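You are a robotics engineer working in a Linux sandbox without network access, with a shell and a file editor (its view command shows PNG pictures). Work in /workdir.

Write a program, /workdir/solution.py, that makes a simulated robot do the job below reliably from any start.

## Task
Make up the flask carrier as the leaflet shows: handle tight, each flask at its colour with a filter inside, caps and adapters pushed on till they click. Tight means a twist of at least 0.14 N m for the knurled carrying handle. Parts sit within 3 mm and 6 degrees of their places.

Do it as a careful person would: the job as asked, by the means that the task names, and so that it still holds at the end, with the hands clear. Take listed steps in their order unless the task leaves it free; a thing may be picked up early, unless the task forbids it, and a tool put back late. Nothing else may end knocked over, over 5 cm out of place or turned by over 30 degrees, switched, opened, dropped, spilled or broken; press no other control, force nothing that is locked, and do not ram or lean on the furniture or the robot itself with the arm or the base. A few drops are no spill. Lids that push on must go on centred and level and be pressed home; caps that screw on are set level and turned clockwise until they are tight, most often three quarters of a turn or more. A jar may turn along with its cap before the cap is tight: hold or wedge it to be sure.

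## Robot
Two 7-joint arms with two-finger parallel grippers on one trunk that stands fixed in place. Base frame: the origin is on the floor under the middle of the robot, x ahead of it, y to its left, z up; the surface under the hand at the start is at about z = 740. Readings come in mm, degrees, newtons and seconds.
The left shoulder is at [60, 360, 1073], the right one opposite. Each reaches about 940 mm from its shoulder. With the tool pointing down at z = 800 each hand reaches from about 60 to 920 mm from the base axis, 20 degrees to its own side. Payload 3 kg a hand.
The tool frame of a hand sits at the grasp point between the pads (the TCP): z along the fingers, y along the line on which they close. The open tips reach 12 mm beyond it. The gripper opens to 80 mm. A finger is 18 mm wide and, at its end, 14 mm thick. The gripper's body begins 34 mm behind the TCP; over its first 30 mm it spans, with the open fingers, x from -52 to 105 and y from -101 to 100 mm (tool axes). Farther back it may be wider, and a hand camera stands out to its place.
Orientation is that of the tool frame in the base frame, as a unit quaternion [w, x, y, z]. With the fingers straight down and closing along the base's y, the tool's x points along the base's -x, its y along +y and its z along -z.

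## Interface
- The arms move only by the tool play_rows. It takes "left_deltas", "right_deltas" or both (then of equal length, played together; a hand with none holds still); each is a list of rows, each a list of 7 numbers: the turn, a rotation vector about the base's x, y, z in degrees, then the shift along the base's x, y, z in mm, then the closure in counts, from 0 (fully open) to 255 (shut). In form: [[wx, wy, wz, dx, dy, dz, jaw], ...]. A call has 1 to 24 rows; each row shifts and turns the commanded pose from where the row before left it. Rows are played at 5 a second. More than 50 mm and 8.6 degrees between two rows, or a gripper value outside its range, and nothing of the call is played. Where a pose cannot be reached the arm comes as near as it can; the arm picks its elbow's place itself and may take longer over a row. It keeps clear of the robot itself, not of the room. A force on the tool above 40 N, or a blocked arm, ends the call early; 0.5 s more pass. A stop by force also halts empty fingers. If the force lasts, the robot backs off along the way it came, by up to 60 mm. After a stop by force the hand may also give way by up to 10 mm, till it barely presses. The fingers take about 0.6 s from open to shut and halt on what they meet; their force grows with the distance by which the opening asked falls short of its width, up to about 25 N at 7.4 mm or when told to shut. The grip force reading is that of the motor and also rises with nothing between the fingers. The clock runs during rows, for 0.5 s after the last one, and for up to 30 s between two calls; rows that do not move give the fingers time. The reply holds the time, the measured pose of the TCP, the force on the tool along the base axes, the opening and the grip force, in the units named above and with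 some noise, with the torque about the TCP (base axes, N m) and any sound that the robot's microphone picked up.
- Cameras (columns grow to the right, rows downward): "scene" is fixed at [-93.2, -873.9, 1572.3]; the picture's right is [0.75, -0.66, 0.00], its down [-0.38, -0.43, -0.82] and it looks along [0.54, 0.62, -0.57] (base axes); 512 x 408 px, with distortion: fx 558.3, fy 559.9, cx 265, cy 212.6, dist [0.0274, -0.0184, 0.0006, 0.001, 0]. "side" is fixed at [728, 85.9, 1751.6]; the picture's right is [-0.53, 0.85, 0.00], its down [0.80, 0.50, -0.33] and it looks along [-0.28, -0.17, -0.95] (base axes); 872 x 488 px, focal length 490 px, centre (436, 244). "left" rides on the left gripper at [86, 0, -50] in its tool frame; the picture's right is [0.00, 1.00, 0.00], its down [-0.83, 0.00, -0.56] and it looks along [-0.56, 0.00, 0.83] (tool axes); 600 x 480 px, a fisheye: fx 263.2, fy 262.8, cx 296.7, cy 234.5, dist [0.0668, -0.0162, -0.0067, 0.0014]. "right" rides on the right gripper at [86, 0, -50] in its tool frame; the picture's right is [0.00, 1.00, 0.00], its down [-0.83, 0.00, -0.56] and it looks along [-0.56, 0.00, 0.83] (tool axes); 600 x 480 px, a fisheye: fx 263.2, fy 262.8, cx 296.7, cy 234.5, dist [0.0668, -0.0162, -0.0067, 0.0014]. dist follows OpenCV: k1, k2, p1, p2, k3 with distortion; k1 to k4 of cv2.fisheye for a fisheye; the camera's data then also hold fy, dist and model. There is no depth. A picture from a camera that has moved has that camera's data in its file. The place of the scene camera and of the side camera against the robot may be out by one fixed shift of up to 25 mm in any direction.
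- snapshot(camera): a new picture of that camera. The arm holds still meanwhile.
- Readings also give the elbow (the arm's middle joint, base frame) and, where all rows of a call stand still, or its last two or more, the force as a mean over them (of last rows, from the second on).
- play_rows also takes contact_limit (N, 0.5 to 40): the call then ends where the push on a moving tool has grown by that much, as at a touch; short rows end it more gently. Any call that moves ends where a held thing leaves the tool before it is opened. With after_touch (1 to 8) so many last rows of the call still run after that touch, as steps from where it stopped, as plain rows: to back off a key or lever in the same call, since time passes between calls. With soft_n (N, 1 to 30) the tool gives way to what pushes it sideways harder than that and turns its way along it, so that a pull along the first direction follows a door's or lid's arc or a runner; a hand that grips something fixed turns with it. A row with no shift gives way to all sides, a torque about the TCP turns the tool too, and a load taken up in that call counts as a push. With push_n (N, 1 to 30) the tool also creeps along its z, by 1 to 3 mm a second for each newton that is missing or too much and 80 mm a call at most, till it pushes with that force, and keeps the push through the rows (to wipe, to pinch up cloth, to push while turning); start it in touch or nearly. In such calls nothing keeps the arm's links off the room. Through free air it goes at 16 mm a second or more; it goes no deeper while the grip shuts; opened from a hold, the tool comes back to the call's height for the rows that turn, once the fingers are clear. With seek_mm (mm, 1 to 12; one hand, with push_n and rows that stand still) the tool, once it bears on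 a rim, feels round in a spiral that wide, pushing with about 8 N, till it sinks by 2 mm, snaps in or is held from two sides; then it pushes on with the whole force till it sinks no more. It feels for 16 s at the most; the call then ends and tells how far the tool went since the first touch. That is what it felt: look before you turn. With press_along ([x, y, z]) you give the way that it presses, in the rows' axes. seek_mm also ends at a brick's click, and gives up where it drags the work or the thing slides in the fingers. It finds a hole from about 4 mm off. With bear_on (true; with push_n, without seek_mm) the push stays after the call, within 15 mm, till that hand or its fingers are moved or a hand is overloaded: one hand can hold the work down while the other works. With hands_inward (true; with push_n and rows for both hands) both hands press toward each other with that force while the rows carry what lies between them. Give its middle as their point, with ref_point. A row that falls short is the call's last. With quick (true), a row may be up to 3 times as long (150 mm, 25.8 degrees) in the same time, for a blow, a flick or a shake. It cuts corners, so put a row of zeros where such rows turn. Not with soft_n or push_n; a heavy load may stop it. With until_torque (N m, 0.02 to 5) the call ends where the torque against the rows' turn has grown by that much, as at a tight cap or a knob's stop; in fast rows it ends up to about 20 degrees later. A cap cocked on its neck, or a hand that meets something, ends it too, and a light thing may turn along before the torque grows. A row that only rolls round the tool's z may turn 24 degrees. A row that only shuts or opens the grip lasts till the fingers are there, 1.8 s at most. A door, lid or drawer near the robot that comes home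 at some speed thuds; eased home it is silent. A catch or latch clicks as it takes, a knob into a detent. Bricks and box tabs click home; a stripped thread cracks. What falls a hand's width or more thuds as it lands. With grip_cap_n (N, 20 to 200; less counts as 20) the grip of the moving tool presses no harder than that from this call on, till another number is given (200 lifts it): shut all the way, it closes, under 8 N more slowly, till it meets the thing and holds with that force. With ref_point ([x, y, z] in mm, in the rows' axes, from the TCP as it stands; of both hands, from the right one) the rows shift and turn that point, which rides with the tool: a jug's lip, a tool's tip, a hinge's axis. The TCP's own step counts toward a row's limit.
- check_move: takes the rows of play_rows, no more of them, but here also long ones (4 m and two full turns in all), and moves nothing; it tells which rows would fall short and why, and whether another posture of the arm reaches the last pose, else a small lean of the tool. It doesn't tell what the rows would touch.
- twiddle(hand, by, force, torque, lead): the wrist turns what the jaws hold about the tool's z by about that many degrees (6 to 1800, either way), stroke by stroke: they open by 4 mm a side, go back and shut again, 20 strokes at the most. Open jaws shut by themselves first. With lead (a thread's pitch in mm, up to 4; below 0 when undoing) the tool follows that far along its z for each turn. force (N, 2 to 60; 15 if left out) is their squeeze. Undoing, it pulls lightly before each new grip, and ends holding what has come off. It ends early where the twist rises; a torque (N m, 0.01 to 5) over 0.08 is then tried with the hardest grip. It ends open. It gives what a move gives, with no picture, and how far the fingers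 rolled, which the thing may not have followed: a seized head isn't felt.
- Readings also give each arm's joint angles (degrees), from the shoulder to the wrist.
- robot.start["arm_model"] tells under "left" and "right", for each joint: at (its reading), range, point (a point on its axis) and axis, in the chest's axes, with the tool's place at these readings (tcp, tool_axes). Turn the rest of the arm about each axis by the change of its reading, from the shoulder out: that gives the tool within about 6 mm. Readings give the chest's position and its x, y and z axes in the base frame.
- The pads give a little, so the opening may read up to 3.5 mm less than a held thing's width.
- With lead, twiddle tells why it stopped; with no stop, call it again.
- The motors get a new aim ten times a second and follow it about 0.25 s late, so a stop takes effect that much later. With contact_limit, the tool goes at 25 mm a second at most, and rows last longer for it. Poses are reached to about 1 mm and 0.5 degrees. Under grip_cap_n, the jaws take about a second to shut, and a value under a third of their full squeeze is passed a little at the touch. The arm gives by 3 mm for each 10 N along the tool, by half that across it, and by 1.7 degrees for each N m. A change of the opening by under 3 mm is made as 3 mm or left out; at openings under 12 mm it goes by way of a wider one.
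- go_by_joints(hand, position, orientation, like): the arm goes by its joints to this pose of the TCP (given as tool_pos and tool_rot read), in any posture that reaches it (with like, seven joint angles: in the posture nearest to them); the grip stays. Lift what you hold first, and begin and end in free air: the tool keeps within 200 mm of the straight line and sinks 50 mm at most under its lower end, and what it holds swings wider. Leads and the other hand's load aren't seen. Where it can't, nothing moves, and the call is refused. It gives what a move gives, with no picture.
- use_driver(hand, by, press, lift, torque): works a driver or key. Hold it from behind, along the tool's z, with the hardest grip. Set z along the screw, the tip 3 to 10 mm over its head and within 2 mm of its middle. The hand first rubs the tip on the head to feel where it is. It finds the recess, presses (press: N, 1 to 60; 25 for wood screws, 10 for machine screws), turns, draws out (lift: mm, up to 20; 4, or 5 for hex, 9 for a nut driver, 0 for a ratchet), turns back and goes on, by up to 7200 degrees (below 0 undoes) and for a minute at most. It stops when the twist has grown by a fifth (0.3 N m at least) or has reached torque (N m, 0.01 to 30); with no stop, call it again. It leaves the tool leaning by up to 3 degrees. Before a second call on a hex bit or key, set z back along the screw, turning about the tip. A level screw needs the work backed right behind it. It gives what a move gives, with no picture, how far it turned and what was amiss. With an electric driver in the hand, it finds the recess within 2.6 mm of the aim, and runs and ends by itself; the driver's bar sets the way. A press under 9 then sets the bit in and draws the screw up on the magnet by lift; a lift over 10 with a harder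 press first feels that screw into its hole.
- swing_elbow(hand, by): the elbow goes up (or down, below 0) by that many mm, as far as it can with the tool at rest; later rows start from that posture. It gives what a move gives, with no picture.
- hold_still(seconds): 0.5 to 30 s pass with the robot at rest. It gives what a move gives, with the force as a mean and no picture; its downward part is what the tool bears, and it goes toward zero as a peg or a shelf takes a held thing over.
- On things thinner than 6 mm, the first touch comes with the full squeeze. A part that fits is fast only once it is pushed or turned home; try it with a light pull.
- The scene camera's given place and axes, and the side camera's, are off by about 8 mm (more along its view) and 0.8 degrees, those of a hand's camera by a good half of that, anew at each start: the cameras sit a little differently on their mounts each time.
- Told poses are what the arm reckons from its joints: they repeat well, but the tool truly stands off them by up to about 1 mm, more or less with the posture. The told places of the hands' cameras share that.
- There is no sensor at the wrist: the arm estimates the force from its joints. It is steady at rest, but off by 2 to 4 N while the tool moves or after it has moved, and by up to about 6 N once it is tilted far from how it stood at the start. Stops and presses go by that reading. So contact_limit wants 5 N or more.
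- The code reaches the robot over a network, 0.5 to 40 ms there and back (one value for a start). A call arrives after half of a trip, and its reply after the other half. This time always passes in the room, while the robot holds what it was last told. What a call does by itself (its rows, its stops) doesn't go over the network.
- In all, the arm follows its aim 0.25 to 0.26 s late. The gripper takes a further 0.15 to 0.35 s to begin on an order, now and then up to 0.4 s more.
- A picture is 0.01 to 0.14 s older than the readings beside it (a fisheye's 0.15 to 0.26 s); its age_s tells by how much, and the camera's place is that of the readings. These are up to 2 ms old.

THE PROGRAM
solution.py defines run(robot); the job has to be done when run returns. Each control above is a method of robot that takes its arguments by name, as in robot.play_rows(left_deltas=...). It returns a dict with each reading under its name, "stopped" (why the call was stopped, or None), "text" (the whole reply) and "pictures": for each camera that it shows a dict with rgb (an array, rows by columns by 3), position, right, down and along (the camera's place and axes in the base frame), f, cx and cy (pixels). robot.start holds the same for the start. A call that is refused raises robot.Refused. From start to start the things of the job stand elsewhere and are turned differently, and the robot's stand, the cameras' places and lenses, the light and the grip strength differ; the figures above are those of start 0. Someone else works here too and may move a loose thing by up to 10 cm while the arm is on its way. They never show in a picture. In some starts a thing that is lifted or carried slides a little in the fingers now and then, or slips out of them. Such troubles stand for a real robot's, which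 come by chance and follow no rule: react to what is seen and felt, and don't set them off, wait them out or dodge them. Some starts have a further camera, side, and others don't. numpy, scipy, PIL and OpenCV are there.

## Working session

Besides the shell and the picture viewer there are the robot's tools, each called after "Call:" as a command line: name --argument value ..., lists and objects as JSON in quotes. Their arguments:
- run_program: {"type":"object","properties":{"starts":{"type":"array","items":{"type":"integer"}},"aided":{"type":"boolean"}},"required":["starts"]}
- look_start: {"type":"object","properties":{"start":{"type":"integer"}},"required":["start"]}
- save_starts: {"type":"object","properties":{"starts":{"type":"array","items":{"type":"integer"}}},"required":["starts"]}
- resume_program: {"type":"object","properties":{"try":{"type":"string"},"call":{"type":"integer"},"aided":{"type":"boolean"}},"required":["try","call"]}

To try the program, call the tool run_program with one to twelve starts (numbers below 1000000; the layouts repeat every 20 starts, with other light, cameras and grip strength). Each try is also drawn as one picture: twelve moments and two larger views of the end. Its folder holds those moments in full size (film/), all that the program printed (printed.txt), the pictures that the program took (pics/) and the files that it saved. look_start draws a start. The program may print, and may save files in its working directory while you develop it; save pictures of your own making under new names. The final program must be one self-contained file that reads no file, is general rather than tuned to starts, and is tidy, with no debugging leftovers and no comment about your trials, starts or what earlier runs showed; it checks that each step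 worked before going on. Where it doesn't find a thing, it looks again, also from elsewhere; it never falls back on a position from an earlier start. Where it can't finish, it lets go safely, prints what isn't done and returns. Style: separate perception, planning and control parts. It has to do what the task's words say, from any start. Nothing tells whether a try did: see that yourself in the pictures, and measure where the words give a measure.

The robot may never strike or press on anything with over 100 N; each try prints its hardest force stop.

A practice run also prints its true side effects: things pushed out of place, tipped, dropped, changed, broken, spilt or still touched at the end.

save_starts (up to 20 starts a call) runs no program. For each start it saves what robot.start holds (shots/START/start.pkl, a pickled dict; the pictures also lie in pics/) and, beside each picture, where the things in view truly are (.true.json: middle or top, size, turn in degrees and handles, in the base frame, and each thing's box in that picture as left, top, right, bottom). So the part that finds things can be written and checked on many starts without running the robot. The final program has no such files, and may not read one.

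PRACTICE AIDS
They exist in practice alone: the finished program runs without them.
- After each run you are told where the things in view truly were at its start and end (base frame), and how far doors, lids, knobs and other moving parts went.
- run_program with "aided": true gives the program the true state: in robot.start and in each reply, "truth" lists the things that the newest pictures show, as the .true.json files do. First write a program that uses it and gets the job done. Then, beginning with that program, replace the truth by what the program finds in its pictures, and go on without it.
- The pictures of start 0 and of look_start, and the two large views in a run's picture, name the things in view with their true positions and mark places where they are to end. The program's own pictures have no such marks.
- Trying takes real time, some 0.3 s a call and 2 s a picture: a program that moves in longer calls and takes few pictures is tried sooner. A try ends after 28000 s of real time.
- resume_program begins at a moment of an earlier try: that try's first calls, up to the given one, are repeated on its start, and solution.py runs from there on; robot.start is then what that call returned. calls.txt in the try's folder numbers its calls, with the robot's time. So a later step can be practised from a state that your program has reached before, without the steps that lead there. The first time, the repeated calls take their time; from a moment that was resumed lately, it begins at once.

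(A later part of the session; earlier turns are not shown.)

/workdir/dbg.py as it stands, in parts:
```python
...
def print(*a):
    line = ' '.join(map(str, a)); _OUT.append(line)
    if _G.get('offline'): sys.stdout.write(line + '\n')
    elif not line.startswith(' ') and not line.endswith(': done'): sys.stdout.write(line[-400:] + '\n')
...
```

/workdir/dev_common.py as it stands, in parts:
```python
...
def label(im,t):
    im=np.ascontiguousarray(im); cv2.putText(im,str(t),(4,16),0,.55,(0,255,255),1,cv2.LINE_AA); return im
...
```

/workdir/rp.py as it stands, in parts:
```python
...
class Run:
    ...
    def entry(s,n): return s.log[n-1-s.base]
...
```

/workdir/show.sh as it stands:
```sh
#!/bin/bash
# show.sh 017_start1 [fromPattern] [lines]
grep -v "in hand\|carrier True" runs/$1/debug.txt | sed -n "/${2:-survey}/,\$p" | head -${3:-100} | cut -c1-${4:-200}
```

```bash
cd /workdir; ./show.sh 022_start48 "state 27" 150 210 | grep -v "support\|held q"
```

```text
   #820 t1221 == state 27: adapter at red
   #820 t1221 choose 8.7s right tilt 25 pt [ 0.  0. 44.] depth 0.0 open 30.0 yaw 2 lean 21 cost 2.4
   #825 t1238 confirm True q 0.45 at [ 680.1 -246.6  789.1] tilt 3.7 | err [-0.9  0.4 -0.9] true tilt 4
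   #830 t1245 took w 11.5 F 42.2 right tilt 25 pt [ 0.  0. 44.] depth 0.0 open 30.0 yaw 0 lean 21 cost 2.2
   #881 t1320 lower 1.5 False 938.8:-0 936.5:2 934.6:1 931.7:0 931.1:1 931.0:3 930.9:7 930.9:10 P930.8:12 P930.7:11 P930.7:11 P930.7:10 P930.8:11 P930.8:11 P930.8:12 P930.8:11 P930.8:12 P930.8:12 P930.9:12 P931
   #885 t1324    NEW POS angled steel adapter [585.  92. 915.] yaw -41.0 tilt 0
   #885 t1324 seated adapter True q 0.54 dz 3.6 yaw 0.5 true -0.3 at [582.6  89.7 914.8] tilt 4.4 | err [-2.4 -2.3 -0.2] true tilt 0
   #892 t1331 seated adapter True q 0.52 dz 5.5 yaw -0.1 true -0.3 at [584.7  92.  915.5] tilt 0.2 | err [-0.3 -0.   0.5] true tilt 0
adapter at red: it is not fast yet
   #892 t1331 == state 28: adapter at red
   #895 t1336 seated adapter True q 0.55 dz 5.3 yaw -0.7 true -0.3 at [584.8  91.4 915.3] tilt 0.1 | err [-0.2 -0.6  0.3] true tilt 0
   #903 t1345 took w 11.5 F 41.9 right tilt 15 pt [ 0.  0. 43.] depth 0.0 open 30.0 yaw 49 lean 15 cost 1.4
   #909 t1352 [play_rows] stopped=None heard=snap
   #915 t1358 lower 0.5 True 914.0:2 913.9:8 913.6:11 913.4:12 909.5:8* 909.5:10 909.4:11 909.4:13 909.4:14 909.3:16 909.3:11 F [-1.9  1.3 11.2]
   #919 t1363    NEW POS angled steel adapter [584.  93. 911.] yaw -40.0 tilt 0
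   #919 t1363 seated adapter True q 0.52 dz 0.5 yaw 0.4 true 0.7 at [584.1  92.7 910.6] tilt 0.2 | err [ 0.1 -0.3 -0.4] true tilt 0
   #919 t1363 == state 29: adapter at blue
   #919 t1363 choose 8.8s right tilt 25 pt [ 0.  0. 44.] depth 0.0 open 30.0 yaw 1 lean 20 cost 3.2
   #923 t1376 confirm True q 0.53 at [ 680.1 -162.3  789. ] tilt 3.9 | err [-0.9 -0.3 -1. ] true tilt 4
   #928 t1383 took w 11.9 F 42.0 right tilt 25 pt [ 0.  0. 44.] depth 0.0 open 30.0 yaw -0 lean 21 cost 3.0
   #953 t1411 [play_rows] stopped=None heard=snap
   #957 t1415 lower -0.3 True 933.6:-0 931.3:0 929.1:0 927.9:1 925.4:0 922.8:2 920.9:5 917.3:3 915.6:6 915.1:7 914.4:9 914.0:11 913.5:12 913.2:13 909.3:10* 909.2:10 909.2:13 909.2:15 909.2:10 F [-1.3  1.2  9.8]
   #961 t1420    NEW POS angled steel adapter [629.  54. 911.] yaw -40.0 tilt 0
   #961 t1420 seated adapter True q 0.61 dz 0.2 yaw 0.8 true 0.7 at [629.2  53.  910.3] tilt 0.1 | err [ 0.2 -1.  -0.7] true tilt 0
   #961 t1420 == state 30: adapter at yellow
   #961 t1420 choose 9.0s right tilt 25 pt [ 0.  0. 44.] depth 0.0 open 30.0 yaw -0 lean 21 cost 3.1
   #965 t1433 confirm True q 0.48 at [ 742.  -246.5  789.1] tilt 3.7
   #973 t1443 took w 11.5 F 41.9 right tilt 25 pt [ 0.  0. 44.] depth 0.0 open 30.0 yaw -0 lean 21 cost 2.9
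   #999 t1472 [play_rows] stopped=None heard=snap
   #1003 t1476 lower 0.0 True 934.1:-1 931.9:-1 929.9:1 928.0:1 926.2:0 924.1:-0 922.1:4 921.2:6 917.3:3 915.7:6 915.4:7 914.8:9 914.6:11 914.2:12 913.9:13 909.7:9* 909.7:11 909.6:12 909.6:15 909.5:8 F [-1.4  1
   #1007 t1481 seated adapter True q 0.58 dz 0.5 yaw -0.9 true 0.7 at [702.9  -9.6 910.5] tilt 0.1
   #1007 t1481 == state 31: adapter at green
   #1007 t1481 choose 4.7s right tilt 0 pt [ 0. 16. 63.] depth 0.0 open 1.0 yaw -10 lean 0 cost 40.6
   #1014 t1493 confirm True q 0.38 at [ 777.7 -154.5  751.8] tilt 90.4 | err [-0.3  0.5  0.8] true tilt 89
   #1018 t1504 [play_rows] stopped=stopped in row 4 (right hand): the force on the tool changed by as much as was asked; the commanded pose now lies on the row's line, as far along as t heard=None
   #1027 t1521 slid [  49. -131.   -0.] of [  40. -168.    0.]
   #1027 t1521 == state 32: adapter at green
   #1030 t1524    NEW POS angled steel adapter [ 833. -277.  749.] yaw -25.0 tilt 92
   #1033 t1528 discover adapter 1/1 5s
   #1033 t1528 choose 10.2s right tilt 15 pt [ 0.  1. 46.] depth 0.0 open 1.0 yaw 10 lean 15 cost 36.1
   #1039 t1542 confirm True q 0.40 at [ 833.2 -276.9  748.1] tilt 90.0 | err [ 0.2  0.1 -0.9] true tilt 92
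   #1043 t1552 [play_rows] stopped=stopped in row 3 (right hand): the force on the tool changed by as much as was asked; the commanded pose now lies on the row's line, as far along as t heard=None
   #1048 t1560 slid [ -7. -29.  -0.] of [ -8. -32.   0.]
   #1048 t1560 == state 33: adapter at green
   #1051 t1563    NEW POS angled steel adapter [ 841. -308.  749.] yaw -22.0 tilt 92
   #1054 t1567 discover adapter 1/1 5s
   #1054 t1567 choose 11.4s right tilt 15 pt [ 0.  1. 46.] depth 0.0 open 1.0 yaw -10 lean 15 cost 36.5
   #1060 t1585 confirm True q 0.30 at [ 842.4 -307.6  748.1] tilt 89.9 | err [ 1.4  0.4 -0.9] true tilt 92
   #1064 t1599 [play_rows] stopped=stopped in row 4 (right hand): the force on the tool changed by as much as was asked; the commanded pose now lies on the row's line, as far along as t heard=None
   #1069 t1607 slid [-30. -30.  -0.] of [-32. -32.   0.]
   #1069 t1607 == state 34: adapter at green
   #1072 t1610    NEW POS angled steel adapter [ 819. -337.  749.] yaw -19.0 tilt 92
   #1075 t1614 discover adapter 1/1 5s
   #1075 t1614 choose 12.1s right tilt 0 pt [ 0.  1. 46.] depth 0.0 open 1.0 yaw 30 lean 0 cost 36.2
   #1081 t1631 confirm True q 0.35 at [ 819.4 -337.2  747.9] tilt 90.0 | err [ 0.4 -0.2 -1.1] true tilt 92
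   #1085 t1644 [play_rows] stopped=stopped in row 3 (right hand): the force on the tool changed by as much as was asked; the commanded pose now lies on the row's line, as far along as t heard=None
   #1089 t1650 slid [ -7. -22.   0.] of [ -8. -24.   0.]
   #1089 t1650 == state 35: adapter at green
   #1092 t1652    NEW POS angled steel adapter [ 820. -360.  749.] yaw -21.0 tilt 92
   #1095 t1656 discover adapter 1/1 5s
   #1095 t1656 choose 11.5s right tilt 15 pt [ 0.  1. 46.] depth 0.0 open 1.0 yaw 10 lean 15 cost 36.1
   #1101 t1672 confirm True q 0.39 at [ 821.4 -359.9  748.1] tilt 90.0 | err [ 1.4  0.1 -0.9] true tilt 92
   #1105 t1684 [play_rows] stopped=stopped in row 4 (right hand): the force on the tool changed by as much as was asked; the commanded pose now lies on the row's line, as far along as t heard=None
   #1109 t1690 slid [ -6. -25.  -0.] of [ -8. -24.   0.]
   #1109 t1690 == state 36: adapter at green
   #1112 t1694    NEW POS angled steel adapter [ 828. -383.  749.] yaw -16.0 tilt 92
   #1115 t1698 discover adapter 1/1 5s
   #1115 t1698 choose 11.6s right tilt 15 pt [ 0.  1. 46.] depth 0.0 open 1.0 yaw -30 lean 15 cost 36.3
   #1121 t1715 confirm True q 0.30 at [ 829.2 -382.2  748.1] tilt 89.9 | err [ 1.2  0.8 -0.9] true tilt 92
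   #1125 t1727 [play_rows] stopped=stopped in row 3 (right hand): the force on the tool changed by as much as was asked; the commanded pose now lies on the row's line, as far along as t heard=None
   #1128 t1732 slid [-24.   7.  -0.] of [-24.   8.   0.]
   #1128 t1732 == state 37: adapter at green
   #1131 t1736    NEW POS angled steel adapter [ 789. -375.  749.] yaw -4.0 tilt 92
   #1134 t1740 discover adapter 1/1 5s
   #1134 t1740 choose 11.6s right tilt 0 pt [ 0.  1. 46.] depth 0.0 open 1.0 yaw -50 lean 0 cost 36.6
   #1140 t1757 confirm True q 0.38 at [ 789.6 -374.4  748. ] tilt 90.0 | err [ 0.6  0.6 -1. ] true tilt 92
   #1144 t1769 [play_rows] stopped=stopped in row 4 (right hand): the force on the tool changed by as much as was asked; the commanded pose now lies on the row's line, as far along as t heard=None
   #1148 t1775 slid [-22.  -7.  -0.] of [-24.  -8.   0.]
   #1148 t1775 == state 38: adapter at green
   #1151 t1779    NEW POS angled steel adapter [ 764. -382.  749.] yaw -4.0 tilt 92
   #1154 t1783 discover adapter 1/1 5s
   #1154 t1783 choose 10.7s right tilt 0 pt [ 0.  1. 46.] depth 0.0 open 1.0 yaw -10 lean 0 cost 34.4
   #1160 t1801 confirm True q 0.36 at [ 764.4 -380.9  748. ] tilt 90.0 | err [ 0.4  1.1 -1. ] true tilt 92
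   #1164 t1812 [play_rows] stopped=stopped in row 3 (right hand): the force on the tool changed by as much as was asked; the commanded pose now lies on the row's line, as far along as t heard=None
   #1168 t1818 slid [24.  7. -0.] of [24.  8.  0.]
   #1168 t1818 == state 39: adapter at green
   #1174 t1825 discover adapter 1/1 5s
   #1174 t1825 choose 11.0s right tilt 0 pt [ 0.  1. 46.] depth 0.0 open 1.0 yaw 50 lean 0 cost 36.4
   #1180 t1840 confirm True q 0.35 at [ 787.1 -373.1  748. ] tilt 90.0 | err [ 0.1  0.9 -1. ] true tilt 92
   #1184 t1852 [play_rows] stopped=stopped in row 3 (right hand): the force on the tool changed by as much as was asked; the commanded pose now lies on the row's line, as far along as t heard=None
   #1188 t1858 slid [-22.  -5.  -0.] of [-24.  -8.   0.]
   #1188 t1858 == state 40: adapter at green
   #1194 t1864 discover adapter 1/1 5s
   #1194 t1864 choose 11.1s right tilt 0 pt [ 0.  1. 46.] depth 0.0 open 1.0 yaw 70 lean 0 cost 35.2
   #1200 t1880 confirm True q 0.30 at [ 764.9 -380.4  748.1] tilt 90.0 | err [ 0.9  1.6 -0.9] true tilt 92
   #1204 t1891 [play_rows] stopped=stopped in row 3 (right hand): the force on the tool changed by as much as was asked; the commanded pose now lies on the row's line, as far along as t heard=None
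   #1208 t1898 slid [24.  8. -0.] of [24.  8.  0.]
   #1208 t1898 == state 41: adapter at green
   #1214 t1903 discover adapter 1/1 5s
   #1214 t1903 choose 11.6s right tilt 0 pt [ 0.  1. 46.] depth 0.0 open 1.0 yaw -70 lean 0 cost 36.6
   #1220 t1920 confirm True q 0.37 at [ 787.4 -373.2  748. ] tilt 90.0 | err [ 0.4 -0.2 -1. ] true tilt 92
   #1224 t1932 [play_rows] stopped=stopped in row 3 (right hand): the force on the tool changed by as much as was asked; the commanded pose now lies on the row's line, as far along as t heard=None
   #1228 t1938 slid [-21.  -6.  -0.] of [-24.  -8.   0.]
   #1228 t1938 == state 42: adapter at green
   #1231 t1943    NEW POS angled steel adapter [ 760. -379.  749.] yaw -4.0 tilt 92
   #1234 t1947 discover adapter 1/1 5s
   #1234 t1947 choose 10.9s right tilt 0 pt [ 0.  1. 46.] depth 0.0 open 1.0 yaw 90 lean 0 cost 35.2
   #1240 t1964 confirm True q 0.32 at [ 760.6 -378.1  748. ] tilt 90.0 | err [ 0.6  0.9 -1. ] true tilt 92
   #1244 t1974 [play_rows] stopped=stopped in row 3 (right hand): the force on the tool changed by as much as was asked; the commanded pose now lies on the row's line, as far along as t heard=None
   #1248 t1980 slid [24.  7.  0.] of [24.  8.  0.]
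   #1248 t1980 == state 43: adapter at green
   #1251 t1982    NEW POS angled steel adapter [ 773. -368.  749.] yaw -4.0 tilt 92
   #1254 t1986 discover adapter 1/1 5s
   #1254 t1986 choose 12.0s right tilt 0 pt [ 0.  1. 46.] depth 0.0 open 1.0 yaw -90 lean 0 cost 36.0
   #1260 t2003 confirm True q 0.35 at [ 772.7 -367.4  748. ] tilt 90.1 | err [-0.3  0.6 -1. ] true tilt 92
   #1264 t2016 [play_rows] stopped=stopped in row 3 (right hand): the force on the tool changed by as much as was asked; the commanded pose now lies on the row's line, as far along as t heard=None
   #1266 t2020 [play_rows] stopped=stopped in row 5 (right hand): the force on the tool passed its limit at 40 N (the readings are from after the stop); the commanded pose is now the me heard=None
   #1268 t2022 slid [-28.   4.   0.] of [-40.  16.   0.]
   #1268 t2022 == state 44: adapter at green
   #1271 t2028    NEW POS angled steel adapter [ 740. -362.  749.] yaw -4.0 tilt 92
   #1274 t2032 discover adapter 1/1 5s
   #1274 t2032 choose 10.3s right tilt 0 pt [ 0.  1. 46.] depth 0.0 open 1.0 yaw 110 lean 0 cost 35.4
   #1280 t2048 confirm True q 0.30 at [ 740.1 -361.2  748. ] tilt 90.1 | err [ 0.1  0.8 -1. ] true tilt 92
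   #1284 t2059 [play_rows] stopped=stopped in row 3 (right hand): the force on the tool changed by as much as was asked; the commanded pose now lies on the row's line, as far along as t heard=None
   #1288 t2065 slid [-23.  -6.  -0.] of [-24.  -8.   0.]
   #1288 t2065 == state 45: adapter at green
   #1291 t2070    NEW POS angled steel adapter [ 715. -370.  749.] yaw -5.0 tilt 92
   #1297 t2077 discover adapter 1/1 7s
   #1297 t2077 choose 13.0s right tilt 0 pt [ 0.  1. 46.] depth 0.0 open 1.0 yaw -30 lean 0 cost 34.5
   #1303 t2096 confirm True q 0.36 at [ 715.1 -369.6  748. ] tilt 90.0 | err [ 0.1  0.4 -1. ] true tilt 92
   #1307 t2106 [play_rows] stopped=stopped in row 3 (right hand): the force on the tool changed by as much as was asked; the commanded pose now lies on the row's line, as far along as t heard=None
   #1311 t2112 slid [-23.  -6.  -0.] of [-24.  -8.   0.]
   #1311 t2112 == state 46: adapter at green
   #1314 t2115    NEW POS angled steel adapter [ 689. -376.  749.] yaw -6.0 tilt 92
   #1320 t2122 discover adapter 1/1 7s
   #1320 t2122 choose 12.9s right tilt 0 pt [ 0.  1. 46.] depth 0.0 open 1.0 yaw 10 lean 0 cost 34.3
   #1326 t2139 confirm True q 0.38 at [ 689.1 -375.5  748. ] tilt 90.0 | err [ 0.1  0.5 -1. ] true tilt 92
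   #1330 t2150 [play_rows] stopped=stopped in row 3 (right hand): the force on the tool changed by as much as was asked; the commanded pose now lies on the row's line, as far along as t heard=None
```

```bash
cd /workdir; ./show.sh 022_start56 "blue flask at blue" 22 330;  echo; grep -A32 -m1 "cap at red" runs/022_start56/debug.txt | cut -c1-250
```

```text
   #139 t302 == state 2: blue flask at blue
   #139 t302 choose 0.1s left tilt -12 pt [  0.   0. 108.] depth 0.0 open 48.5 yaw -15 lean 12 cost 3.0
   #143 t309 confirm True q 0.44 at [636.3 241.5 798. ] tilt 0.2 | err [ 0.3 -0.5 -1. ] true tilt 0
   #151 t319 took w 30.3 F 26.2 left tilt -12 pt [  0.   0. 108.] depth 0.0 open 48.5 yaw -15 lean 12 cost 2.8
   #155 t326 held q 0.66 moved [-0.7  0.9 -0.7] at [582.1 -86.1 874.4] tilt 1.5 | err [ 0.1 -1.1 -0.6] true tilt 1
   #157 t328 held q 0.46 moved [-10.2  -0.1   5.5] at [581.  -93.8 833.9] tilt 19.5 | err [ 0.  -9.8 -8.1] true tilt 1
   #171 t344 lower 16.5 False 894.4:-1 892.3:1 890.1:1 888.4:1 886.4:-0 884.1:1 881.1:-1 878.7:3 878.5:9 878.7:4 F [-1.  -2.   4.5]
blue flask at blue: it stuck 16 mm above its seat
   #172 t346 == state 3: blue flask at blue
   #180 t361 held q 0.54 moved [ 8.3 -0.7 -5.5] at [ 501.7    4.2 1026.4] tilt 46.2 | err [ 0.7 -0.8 -0.6] true tilt 47
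   #183 t363 held q 0.56 moved [-0.2 -0.2  0.3] at [ 501.8    4.  1026.1] tilt 46.3 | err [-0.2 -1.  -0.9] true tilt 47
   #183 t363 show right tilt -90 pt [ 0.  0. 45.] depth 0 open 53.5 yaw -103 lean 48 cost 1.3
   #190 t377 held q 0.52 moved [1.  0.6 0.4] at [584.1 -84.9 873.9] tilt 1.0 | err [ 0.1 -0.9 -0.1] true tilt 3
   #192 t379 held q 0.33 moved [0.3 0.2 0.2] at [581.4 -85.1 840.9] tilt 0.6 | err [ 0.4 -1.1 -0.1] true tilt 2
   #209 t398 lower 0.7 False 889.2:1 887.0:-1 884.8:-0 883.3:0 881.0:-0 879.1:0 875.6:1 872.3:0 868.6:-0 864.6:0 861.7:1 858.0:0 856.8:-0 F [ 0.1  0.9 -0.1]
   #212 t401    NEW POS blue-taped flask [582. -84. 801.] yaw 178.0 tilt 0
   #212 t401 seated blue flask True q 0.26 dz -0.0  at [581.7 -85.  801. ] tilt 0.2 | err [-0.3 -1.  -0. ] true tilt 0
   #212 t401 == state 4: yellow flask at yellow
   #212 t401 choose 0.1s left tilt -12 pt [  0.   0. 108.] depth 0.0 open 48.5 yaw -15 lean 12 cost 4.6
   #216 t408 confirm True q 0.49 at [702.6 157.3 798.4] tilt 0.3 | err [ 0.6 -0.7 -0.6] true tilt 0
   #224 t417 took w 30.3 F 26.0 left tilt -12 pt [  0.   0. 108.] depth 0.0 open 48.5 yaw -15 lean 12 cost 4.5
   #229 t426 held q 0.54 moved [-0.2 -0.1  5. ] at [581.7   8.9 869.4] tilt 0.6 | err [ 0.7 -0.1 -2.6] true tilt 0

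   #415 t654 == state 10: cap at red
   #415 t654 choose 0.6s left tilt 0 pt [ 0.  0. 40.] depth 0.0 open 41.0 yaw -15 lean 0 cost 1.0
   #420 t664 confirm True q 0.50 at [497.9 241.4 768. ] tilt 0.3 | err [-0.1 -0.6 -1. ] true tilt 0
   #428 t673 took w 21.4 F 3.0 left tilt 0 pt [ 0.  0. 40.] depth 0.0 open 41.0 yaw -15 lean 0 cost 1.0
   #429 t675 [play_rows] stopped=stopped in row 6 (left hand): the held thing left the tool; the commanded pose is now the measured one heard=None
cap at red: the left arm did not get there: stopped in row 6 (left hand): the held thing left the tool; the commanded pose is now the measured one
   #430 t676 == state 11: cap at red
   #433 t681 held q 0.06 moved [-10.    0.2   6. ] at [ 591.9 -149.6  923.7] tilt 31.5
   #433 t681 carrier True q 0.76 yaw 90.7 at [580.8 -37.2 758. ] tilt 0.0 | err [-0.2 -1.2 -0. ] true tilt 0
   #433 t681 support red flask q 0.42 at [ 583.  -144.9  800.8] tilt 0.3 | err [-0.  -0.9 -0.2] true tilt 0
   #435 t685 held q 0.15 moved [ 2.5  0.3 12.3] at [ 590.7 -140.7  887.4] tilt 8.3
   #435 t685 carrier True q 0.78 yaw 90.6 at [580.9 -37.1 758. ] tilt 0.0 | err [-0.1 -1.1 -0. ] true tilt 0
   #435 t685 support red flask q 0.00 at [ 583.  -144.8  800.8] tilt 0.3 | err [ 0.  -0.8 -0.2] true tilt 0
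   #453 t706 lower -5.2 False 920.8:1 918.7:-0 916.4:-1 914.7:1 912.6:1 910.7:0 907.2:0 903.6:1 900.3:-1 897.2:2 895.6:2 894.1:1 893.2:-0 892.2:0 890.9:0 889.7:-0 F [ 0.6 -0.7 -0.5]
   #456 t709 seated cap False q 0.08 dz 0.0  at [ 583.2 -144.6  862.7] tilt 0.0
   #462 t714 seated cap False q 0.05 dz 0.0  at [ 583.2 -144.6  862.7] tilt 0.0
cap at red: it is not in its place
   #462 t714 == state 12: cap at red
   #473 t730 discover cap 3/4 6s
   #482 t746 discover cap 3/4 5s
   #491 t760 discover cap 3/4 6s
   #491 t760 choose 18.5s left tilt 0 pt [ 0.  0. 40.] depth 0.0 open 41.0 yaw -30 lean 0 cost 1.0
   #496 t775 confirm True q 0.50 at [479.4 133.  767.5] tilt 0.2 | err [ 0.4 -1.  -1.5] true tilt 0
   #504 t785 [play_rows] stopped=stopped in row 3 (left hand): the held thing left the tool; the commanded pose is now the measured one heard=None
   #505 t786 took w 21.8 F 2.9 left tilt 0 pt [ 0.  0. 40.] depth 0.0 open 41.0 yaw -30 lean 0 cost 1.0
   #509 t792    in hand: true [ 0.6  0.6 15.7] tilt 0 believed [-0.  -0.  17.3] w 21.8
   #509 t792 held q 0.49 moved [-0.4 -0.  -0.3] at [ 584.3 -145.2  928.6] tilt 0.7 | err [ 0.3 -1.2 -1.4] true tilt 0
   #509 t792 carrier True q 0.72 yaw 90.7 at [580.6 -37.1 758. ] tilt 0.0 | err [-0.4 -1.1 -0. ] true tilt 0
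   #509 t792 support red flask q 0.44 at [ 582.7 -144.9  800.8] tilt 0.3 | err [-0.3 -0.9 -0.2] true tilt 0
   #511 t794    in hand: true [ 0.3  0.4 16.1] tilt 1 believed [-0.4 -0.1 17.1] w 21.8
   #511 t794 held q 0.49 moved [-0.1  0.1 -0.1] at [ 582.3 -144.9  896.1] tilt 0.1 | err [ 0.3 -0.9 -0.9] true tilt 1
   #511 t794 carrier True q 0.74 yaw 90.7 at [580.9 -37.1 758. ] tilt 0.0 | err [-0.1 -1.1 -0. ] true tilt 0
   #511 t794 support red flask q 0.51 at [ 583.  -145.   800.8] tilt 0.3 | err [ 0.  -1.  -0.2] true tilt 0
```

```bash
cd /workdir; ls runs | tr '\n' ' '; grep -h "took w" runs/*/debug.txt runs/*/printed.txt 2>/dev/null | grep "pt \[ 0.  0. 4[0-9].\] depth 0.0 open [34][0-9]\.0\|open 41" | grep -v "open 30" | awk '{print $5,$7}' | sort | uniq -c | sort -k2 -n | tr '\n' ';'; echo; grep -c "held thing left" runs/*/debug.txt | grep -v ":0"; python3 - <<'E'
from rp import *
R=Run('022_start56')
for n in range(425,436):
    e=R.entry(n); r=e[2]; print(n,e[0],[round(x[-1]) for x in e[1].get('left_deltas',[])][:1],r.get('left_gripper_width'),r.get('left_finger_force'),r.get('left_tool_pos'),r.get('stopped'))
R=Run('022_start48')
for n in list(range(689,697))+list(range(741,747)):
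    e=R.entry(n); r=e[2]; print(n,e[0],[round(x[-1]) for x in e[1].get('right_deltas',[])][:1],r.get('right_gripper_width'),r.get('right_finger_force'),r.get('right_tool_pos'),r.get('stopped'))
E
```

```text
002_start8 003_start10 004_start0 005_start4 006_start4 007_start4 008_start4 009_start4 010_start4 011_start4 012_start20 012_start21 012_start22 012_start25 012_start26 012_start29 012_start30 012_start31 012_start36 012_start37 013_start4 014_start1 014_start2 014_start3 014_start4 015_start2 016_start2 017_start1 017_start5 017_start6 017_start7 018_start40 018_start45 019_start42 019_start43 019_start44 019_start48 019_start49 019_start50 019_start51 019_start52 019_start53 019_start54 019_start55 019_start56 020_start48 021_start40 022_start42 022_start45 022_start48 022_start56       1 17.6 20.4;      1 17.6 42.9;      1 19.1 22.8;      1 19.2 24.1;      1 19.2 35.7;      1 19.4 35.3;      1 19.7 25.0;      1 20.2 39.3;      1 20.2 39.7;      1 20.4 20.7;      1 20.6 1.2;      1 20.6 6.3;      1 21.0 4.7;      1 21.1 4.2;      1 21.2 5.3;      1 21.3 3.2;      1 21.3 3.5;      1 21.3 3.6;      1 21.3 4.0;      1 21.4 3.0;      1 21.4 3.3;      1 21.6 3.2;      1 21.6 3.7;      1 21.6 3.8;      1 21.6 3.9;      2 21.6 3.0;      1 21.7 4.5;      1 21.7 4.6;      1 21.8 2.6;      1 21.8 2.9;      1 21.8 3.0;      1 21.8 3.8;      1 21.8 4.0;      1 21.9 3.2;      1 21.9 3.3;      1 22.0 2.6;      1 22.0 3.0;      1 22.0 3.1;      1 22.0 3.5;      1 29.2 20.8;      1 29.2 21.0;
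runs/015_start2/debug.txt:1
runs/016_start2/debug.txt:1
runs/017_start6/debug.txt:4
runs/017_start7/debug.txt:8
runs/022_start45/debug.txt:5
runs/022_start48/debug.txt:10
runs/022_start56/debug.txt:4
425 play_rows [124] 42.2 0.2 [498.1, 241.5, 813.3] None
426 play_rows [124] 42.2 0.0 [497.5, 241.3, 785.5] None
427 play_rows [124] 42.2 0.0 [497.6, 241.4, 785.6] None
428 play_rows [189] 21.4 3.0 [497.6, 241.3, 785.2] None
429 play_rows [189] 20.4 0.1 [497.9, 242.0, 834.9] stopped in row 6 (left hand): the held thing left the tool; the commanded pose is now the measured one
430 hold_still [] 20.4 0.0 [497.9, 242.0, 834.8] None
431 check_move [189] None None None None
432 play_rows [189] 20.4 0.0 [584.6, -142.7, 947.0] None
433 snapshot [] None None None None
434 play_rows [189] 20.4 0.1 [580.2, -146.9, 921.7] None
435 snapshot [] None None None None
689 play_rows [124] 40.9 0.1 [554.7, -48.5, 779.7] None
690 play_rows [124] 40.9 0.1 [554.6, -48.4, 779.8] None
691 play_rows [189] 21.0 4.7 [554.5, -47.9, 780.5] None
692 play_rows [189] 21.0 5.4 [554.7, -48.0, 833.6] None
693 check_move [189] None None None None
694 play_rows [189] 21.0 4.0 [689.3, -23.7, 946.7] stopped in row 17 (right hand): the held thing left the tool; the commanded pose is now the measured one
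695 hold_still [] 21.0 4.3 [689.3, -23.8, 946.5] None
696 check_move [189] None None None None
741 play_rows [124] 40.9 0.1 [554.9, -49.0, 779.9] None
742 play_rows [124] 40.9 0.1 [555.1, -48.0, 779.8] None
743 play_rows [189] 21.3 2.1 [555.0, -48.4, 780.3] stopped in row 3 (right hand): the held thing left the tool; the commanded pose is now the measured one
744 play_rows [189] 21.3 3.6 [555.2, -48.4, 780.5] None
745 play_rows [189] 21.7 3.9 [555.3, -48.9, 834.5] None
746 check_move [189] None None None None
```

```bash
cd /workdir; ./show.sh 022_start56 "adapter at yellow" 150 210 | grep -v "support\|held q" | head -90
```

```text
   #795 t1148 == state 19: adapter at yellow
   #795 t1148 choose 3.9s right tilt 110 pt [0. 0. 6.] depth 4 open 19.0 yaw 43 lean 4 cost 28.0
   #803 t1167 confirm True q 0.37 at [ 601.3 -226.9  746.3] tilt 97.5 | err [-6.7 -4.9 -6.7] true tilt 107
   #806 t1174 confirm True q 0.41 at [ 607.5 -223.9  747.5] tilt 89.0 | err [-0.5 -1.9 -5.5] true tilt 107
   #809 t1184 [play_rows] stopped=stopped in row 3 (right hand): the force on the tool changed by as much as was asked; the commanded pose now lies on the row's line, as far along as t heard=None
   #810 t1185 [play_rows] stopped=stopped in row 3 (right hand): the force on the tool changed by as much as was asked; the commanded pose now lies on the row's line, as far along as t heard=None
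   #813 t1191 [play_rows] stopped=stopped in row 5 (right hand): the force on the tool passed its limit at 40 N (the readings are from after the stop); the commanded pose is now the me heard=None
   #815 t1194 slid [-50.   3.   0.] of [-112.   24.    0.]
   #815 t1194 == state 20: adapter at yellow
   #819 t1199    NEW POS angled steel adapter [ 552. -208.  770.] yaw 135.0 tilt 90
   #825 t1206 discover adapter 2/2 9s
   #825 t1206 choose 18.4s right tilt 0 pt [ 0.  1. 46.] depth 0.0 open 1.0 yaw 10 lean 0 cost 35.1
   #831 t1231 confirm True q 0.38 at [ 709.9 -240.6  754. ] tilt 90.0 | err [-1.1 -1.6  2. ] true tilt 90
   #835 t1239 [play_rows] stopped=stopped in row 3 (right hand): the force on the tool changed by as much as was asked; the commanded pose now lies on the row's line, as far along as t heard=None
   #839 t1246 slid [-0. 31. -0.] of [ 0. 32.  0.]
   #839 t1246 == state 21: adapter at yellow
   #842 t1248    NEW POS angled steel adapter [ 710. -196.  749.] yaw 77.0 tilt 92
   #848 t1256 discover adapter 2/2 8s
   #848 t1256 choose 16.9s right tilt -90 pt [ 0. 23. 70.] depth 6 open 30.0 yaw -158 lean 5 cost 34.2
   #855 t1285 confirm True q 0.40 at [ 710.4 -197.7  748. ] tilt 90.0 | err [ 0.4 -1.7 -1. ] true tilt 92
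   #863 t1296 took w 11.2 F 26.2 right tilt -90 pt [ 0. 23. 70.] depth 6 open 30.0 yaw -158 lean 5 cost 32.3
   #865 t1297 show None
   #865 t1297 hand_over False 0.0s
   #871 t1312 set_down True 0.5s at [ 766.5 -460.2  748. ] tilt 90.0
   #871 t1312 == state 22: adapter at yellow
   #871 t1312 choose 6.5s right tilt 90 pt [ 0.  0. 12.] depth 7.5 open 30.0 yaw 128 lean 0 cost 20.6
   #874 t1322    NEW POS angled steel adapter [ 766. -459.  749.] yaw -131.0 tilt 92
   #877 t1325 confirm True q 0.40 at [ 766.6 -460.   748. ] tilt 90.2 | err [ 0.6 -1.  -1. ] true tilt 92
   #885 t1335 took w 11.6 F 25.6 right tilt 90 pt [ 0.  0. 12.] depth 7.5 open 30.0 yaw 129 lean 0 cost 19.0
   #898 t1350 show left tilt -15 pt [ 0.  0. 43.] depth 0.0 open 26.0 yaw -25 lean 50 cost 7.2
   #906 t1360 took w 11.9 F 26.1 left tilt -15 pt [ 0.  0. 43.] depth 0.0 open 26.0 yaw -25 lean 50 cost 7.2
   #911 t1365 hand_over True 1.3s
   #911 t1365 == state 23: adapter at yellow
   #937 t1394 [play_rows] stopped=None heard=snap
   #941 t1398 lower 0.1 True 933.3:0 931.2:1 929.2:1 927.1:1 925.5:0 923.4:2 921.4:4 917.2:4 915.2:7 914.5:9 914.0:11 913.8:11 913.4:13 912.8:13 908.9:11* 908.9:12 908.8:14 908.8:18 908.9:9 F [-1.7 -1.4  8.7]
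   #944 t1401    NEW POS angled steel adapter [563.  10. 911.] yaw 94.0 tilt 0
   #944 t1401 seated adapter True q 0.46 dz 0.0 yaw 2.1 true 3.3 at [562.4  10.3 910. ] tilt 0.1 | err [-0.6  0.3 -1. ] true tilt 0
   #944 t1401 == state 24: adapter at green
adapter at green: no way to take it was found
   #944 t1401 == state 25: adapter at green
   #956 t1425 discover adapter 1/1 10s
adapter at green: no way to take it was found
   #956 t1425 == state 26: adapter at green
   #965 t1453 discover adapter 1/1 10s
adapter at green: no way to take it was found
   #965 t1453 == state 27: adapter at green
   #974 t1482 discover adapter 1/1 10s
adapter at green: no way to take it was found
   #974 t1482 == state 28: adapter at green
   #983 t1508 discover adapter 1/1 9s
adapter at green: no way to take it was found
   #983 t1508 == state 29: adapter at green
   #992 t1535 discover adapter 1/1 9s
adapter at green: no way to take it was found
   #992 t1535 == state 30: adapter at green
   #1001 t1563 discover adapter 1/1 9s
adapter at green: no way to take it was found
   #1001 t1563 == state 31: adapter at green
   #1010 t1590 discover adapter 1/1 10s
adapter at green: no way to take it was found
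   #1010 t1590 == state 32: adapter at green
   #1019 t1618 discover adapter 1/1 9s
adapter at green: no way to take it was found
   #1019 t1618 == state 33: adapter at green
   #1028 t1644 discover adapter 1/1 10s
adapter at green: no way to take it was found
   #1028 t1644 == state 34: adapter at green
   #1037 t1674 discover adapter 1/1 10s
adapter at green: no way to take it was found
   #1037 t1674 == state 35: adapter at green
   #1046 t1701 discover adapter 1/1 9s
   #1046 t1701 choose 18.3s right tilt 0 pt [ 0. 16. 63.] depth 0.0 open 1.0 yaw 70 lean 0 cost 36.9
   #1052 t1725 confirm True q 0.21 at [ 541.9 -207.8  748. ] tilt 90.0 | err [-11.1   0.2 -22. ] true tilt 90
   #1055 t1734 [play_rows] stopped=stopped in row 4 (right hand): the force on the tool changed by as much as was asked; the commanded pose now lies on the row's line, as far along as t heard=None
   #1056 t1735 [play_rows] stopped=stopped in row 3 (right hand): the force on the tool changed by as much as was asked; the commanded pose now lies on the row's line, as far along as t heard=None
   #1061 t1744 slid [-72.  40.  -0.] of [-72.  40.   0.]
   #1061 t1744 == state 36: adapter at green
   #1065 t1749    NEW POS angled steel adapter [ 491. -158.  749.] yaw 108.0 tilt 92
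   #1071 t1756 discover adapter 1/1 9s
   #1071 t1756 choose 14.1s right tilt 15 pt [ 0.  1. 46.] depth 0.0 open 1.0 yaw 30 lean 15 cost 36.1
   #1077 t1774 confirm True q 0.41 at [ 491.3 -158.7  747.9] tilt 90.1 | err [ 0.3 -0.7 -1.1] true tilt 92
   #1080 t1777 confirm True q 0.39 at [ 492.2 -158.7  748. ] tilt 90.0 | err [ 1.2 -0.7 -1. ] true tilt 92
   #1088 t1787 took w 11.6 F 26.0 right tilt 90 pt [ 0.  0. 12.] depth 7.5 open 30.0 yaw 9 lean 0 cost 16.6
   #1092 t1792 [play_rows] stopped=stopped in row 7 (right hand): the held thing left the tool; the commanded pose is now the measured one heard=thud, thud
adapter at green: the part slipped out of the hand
   #1093 t1793 == state 37: adapter at green
   #1097 t1796    NEW POS angled steel adapter [ 407. -187.    9.] yaw -155.0 tilt 92
   #1103 t1803 discover adapter 1/1 8s
adapter at green: no way to take it was found
   #1103 t1803 == state 38: adapter at green
```

```bash
cd /workdir; python3 - <<'E'
from rp import *
R=Run('022_start56')
for n in range(1086,1094):
    e=R.entry(n); r=e[2]; rows=e[1].get('right_deltas',[]); print(n,e[0],len(rows),np.sum(rows,0)[:6] if rows else '',r.get('time'),r.get('right_gripper_width'),r.get('right_tool_pos'),r.get('stopped'))
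print(np.array(R.entry(1092)[1]['right_deltas']))
ims=[]
for n in [n for n in R.snaps if 796<n<820 or 1050<n<1100][:12]:
    ims.append(label(cv2.imread(R.files[n]),str(n)))
cv2.imwrite('v/a.png',cv2.resize(np.vstack([np.hstack(ims[i:i+4]) for i in (0,4,8)]),None,fx=.8,fy=.8))
E
```

```text
1086 play_rows 6 [ -0.2   0.1  -0.    0.4   0.3 -27.6] 1784.4 29.9 [464.0, -180.6, 753.9] None
1087 play_rows 2 [ 0.2  0.1 -0.  -0.7 -0.5 -0.4] 1785.3 29.9 [463.0, -181.3, 753.7] None
1088 play_rows 3 [0. 0. 0. 0. 0. 0.] 1786.9 11.6 [463.0, -181.2, 753.7] None
1089 play_rows 7 [ 0.  0.  0.  0.  0. 54.] 1788.8 11.6 [462.7, -180.8, 807.2] None
1090 snapshot 0  None None None None
1091 check_move 21 [ 44.1 -32.6  50.3  24.9 154.9 184.3] None None None None
1092 play_rows 20 [ 44.  -32.6  50.4  24.9 154.9 184.3] 1791.5 0.0 [462.5, -181.6, 979.0] stopped in row 7 (right hand): the held thing left the tool; the commanded pose is now the measured one
1093 hold_still 0  1792.8 0.0 [462.5, -181.3, 979.1] None
[[  0.    0.    0.    0.    0.   12.7 255. ]
 [  0.    0.    0.    0.    0.   31.8 255. ]
 [  0.    0.    0.    0.    0.   31.8 255. ]
 [  0.    0.    0.    0.    0.   31.8 255. ]
 [  0.    0.    0.    0.    0.   31.8 255. ]
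 [  0.    0.    0.    0.    0.   31.8 255. ]
 [  0.    0.    0.    0.    0.   12.7 255. ]
 [  1.8  -0.4   2.1   0.9   5.7   0.  255. ]
 [  4.4  -1.3   5.3   2.3  14.3   0.  255. ]
 [  4.4  -1.7   5.2   2.3  14.3   0.  255. ]
 [  4.3  -2.1   5.2   2.3  14.3   0.  255. ]
 [  4.2  -2.5   5.    2.3  14.3   0.  255. ]
 [  4.1  -2.9   4.9   2.3  14.3   0.  255. ]
 [  4.   -3.3   4.7   2.3  14.3   0.  255. ]
 [  4.   -3.6   4.5   2.3  14.3   0.  255. ]
 [  3.9  -4.    4.3   2.3  14.3   0.  255. ]
 [  3.8  -4.3   4.    2.3  14.3   0.  255. ]
 [  3.7  -4.6   3.7   2.3  14.3   0.  255. ]
 [  1.5  -1.9   1.4   0.9   5.7   0.  255. ]
 [  0.    0.    0.    0.    0.    0.  255. ]]
```

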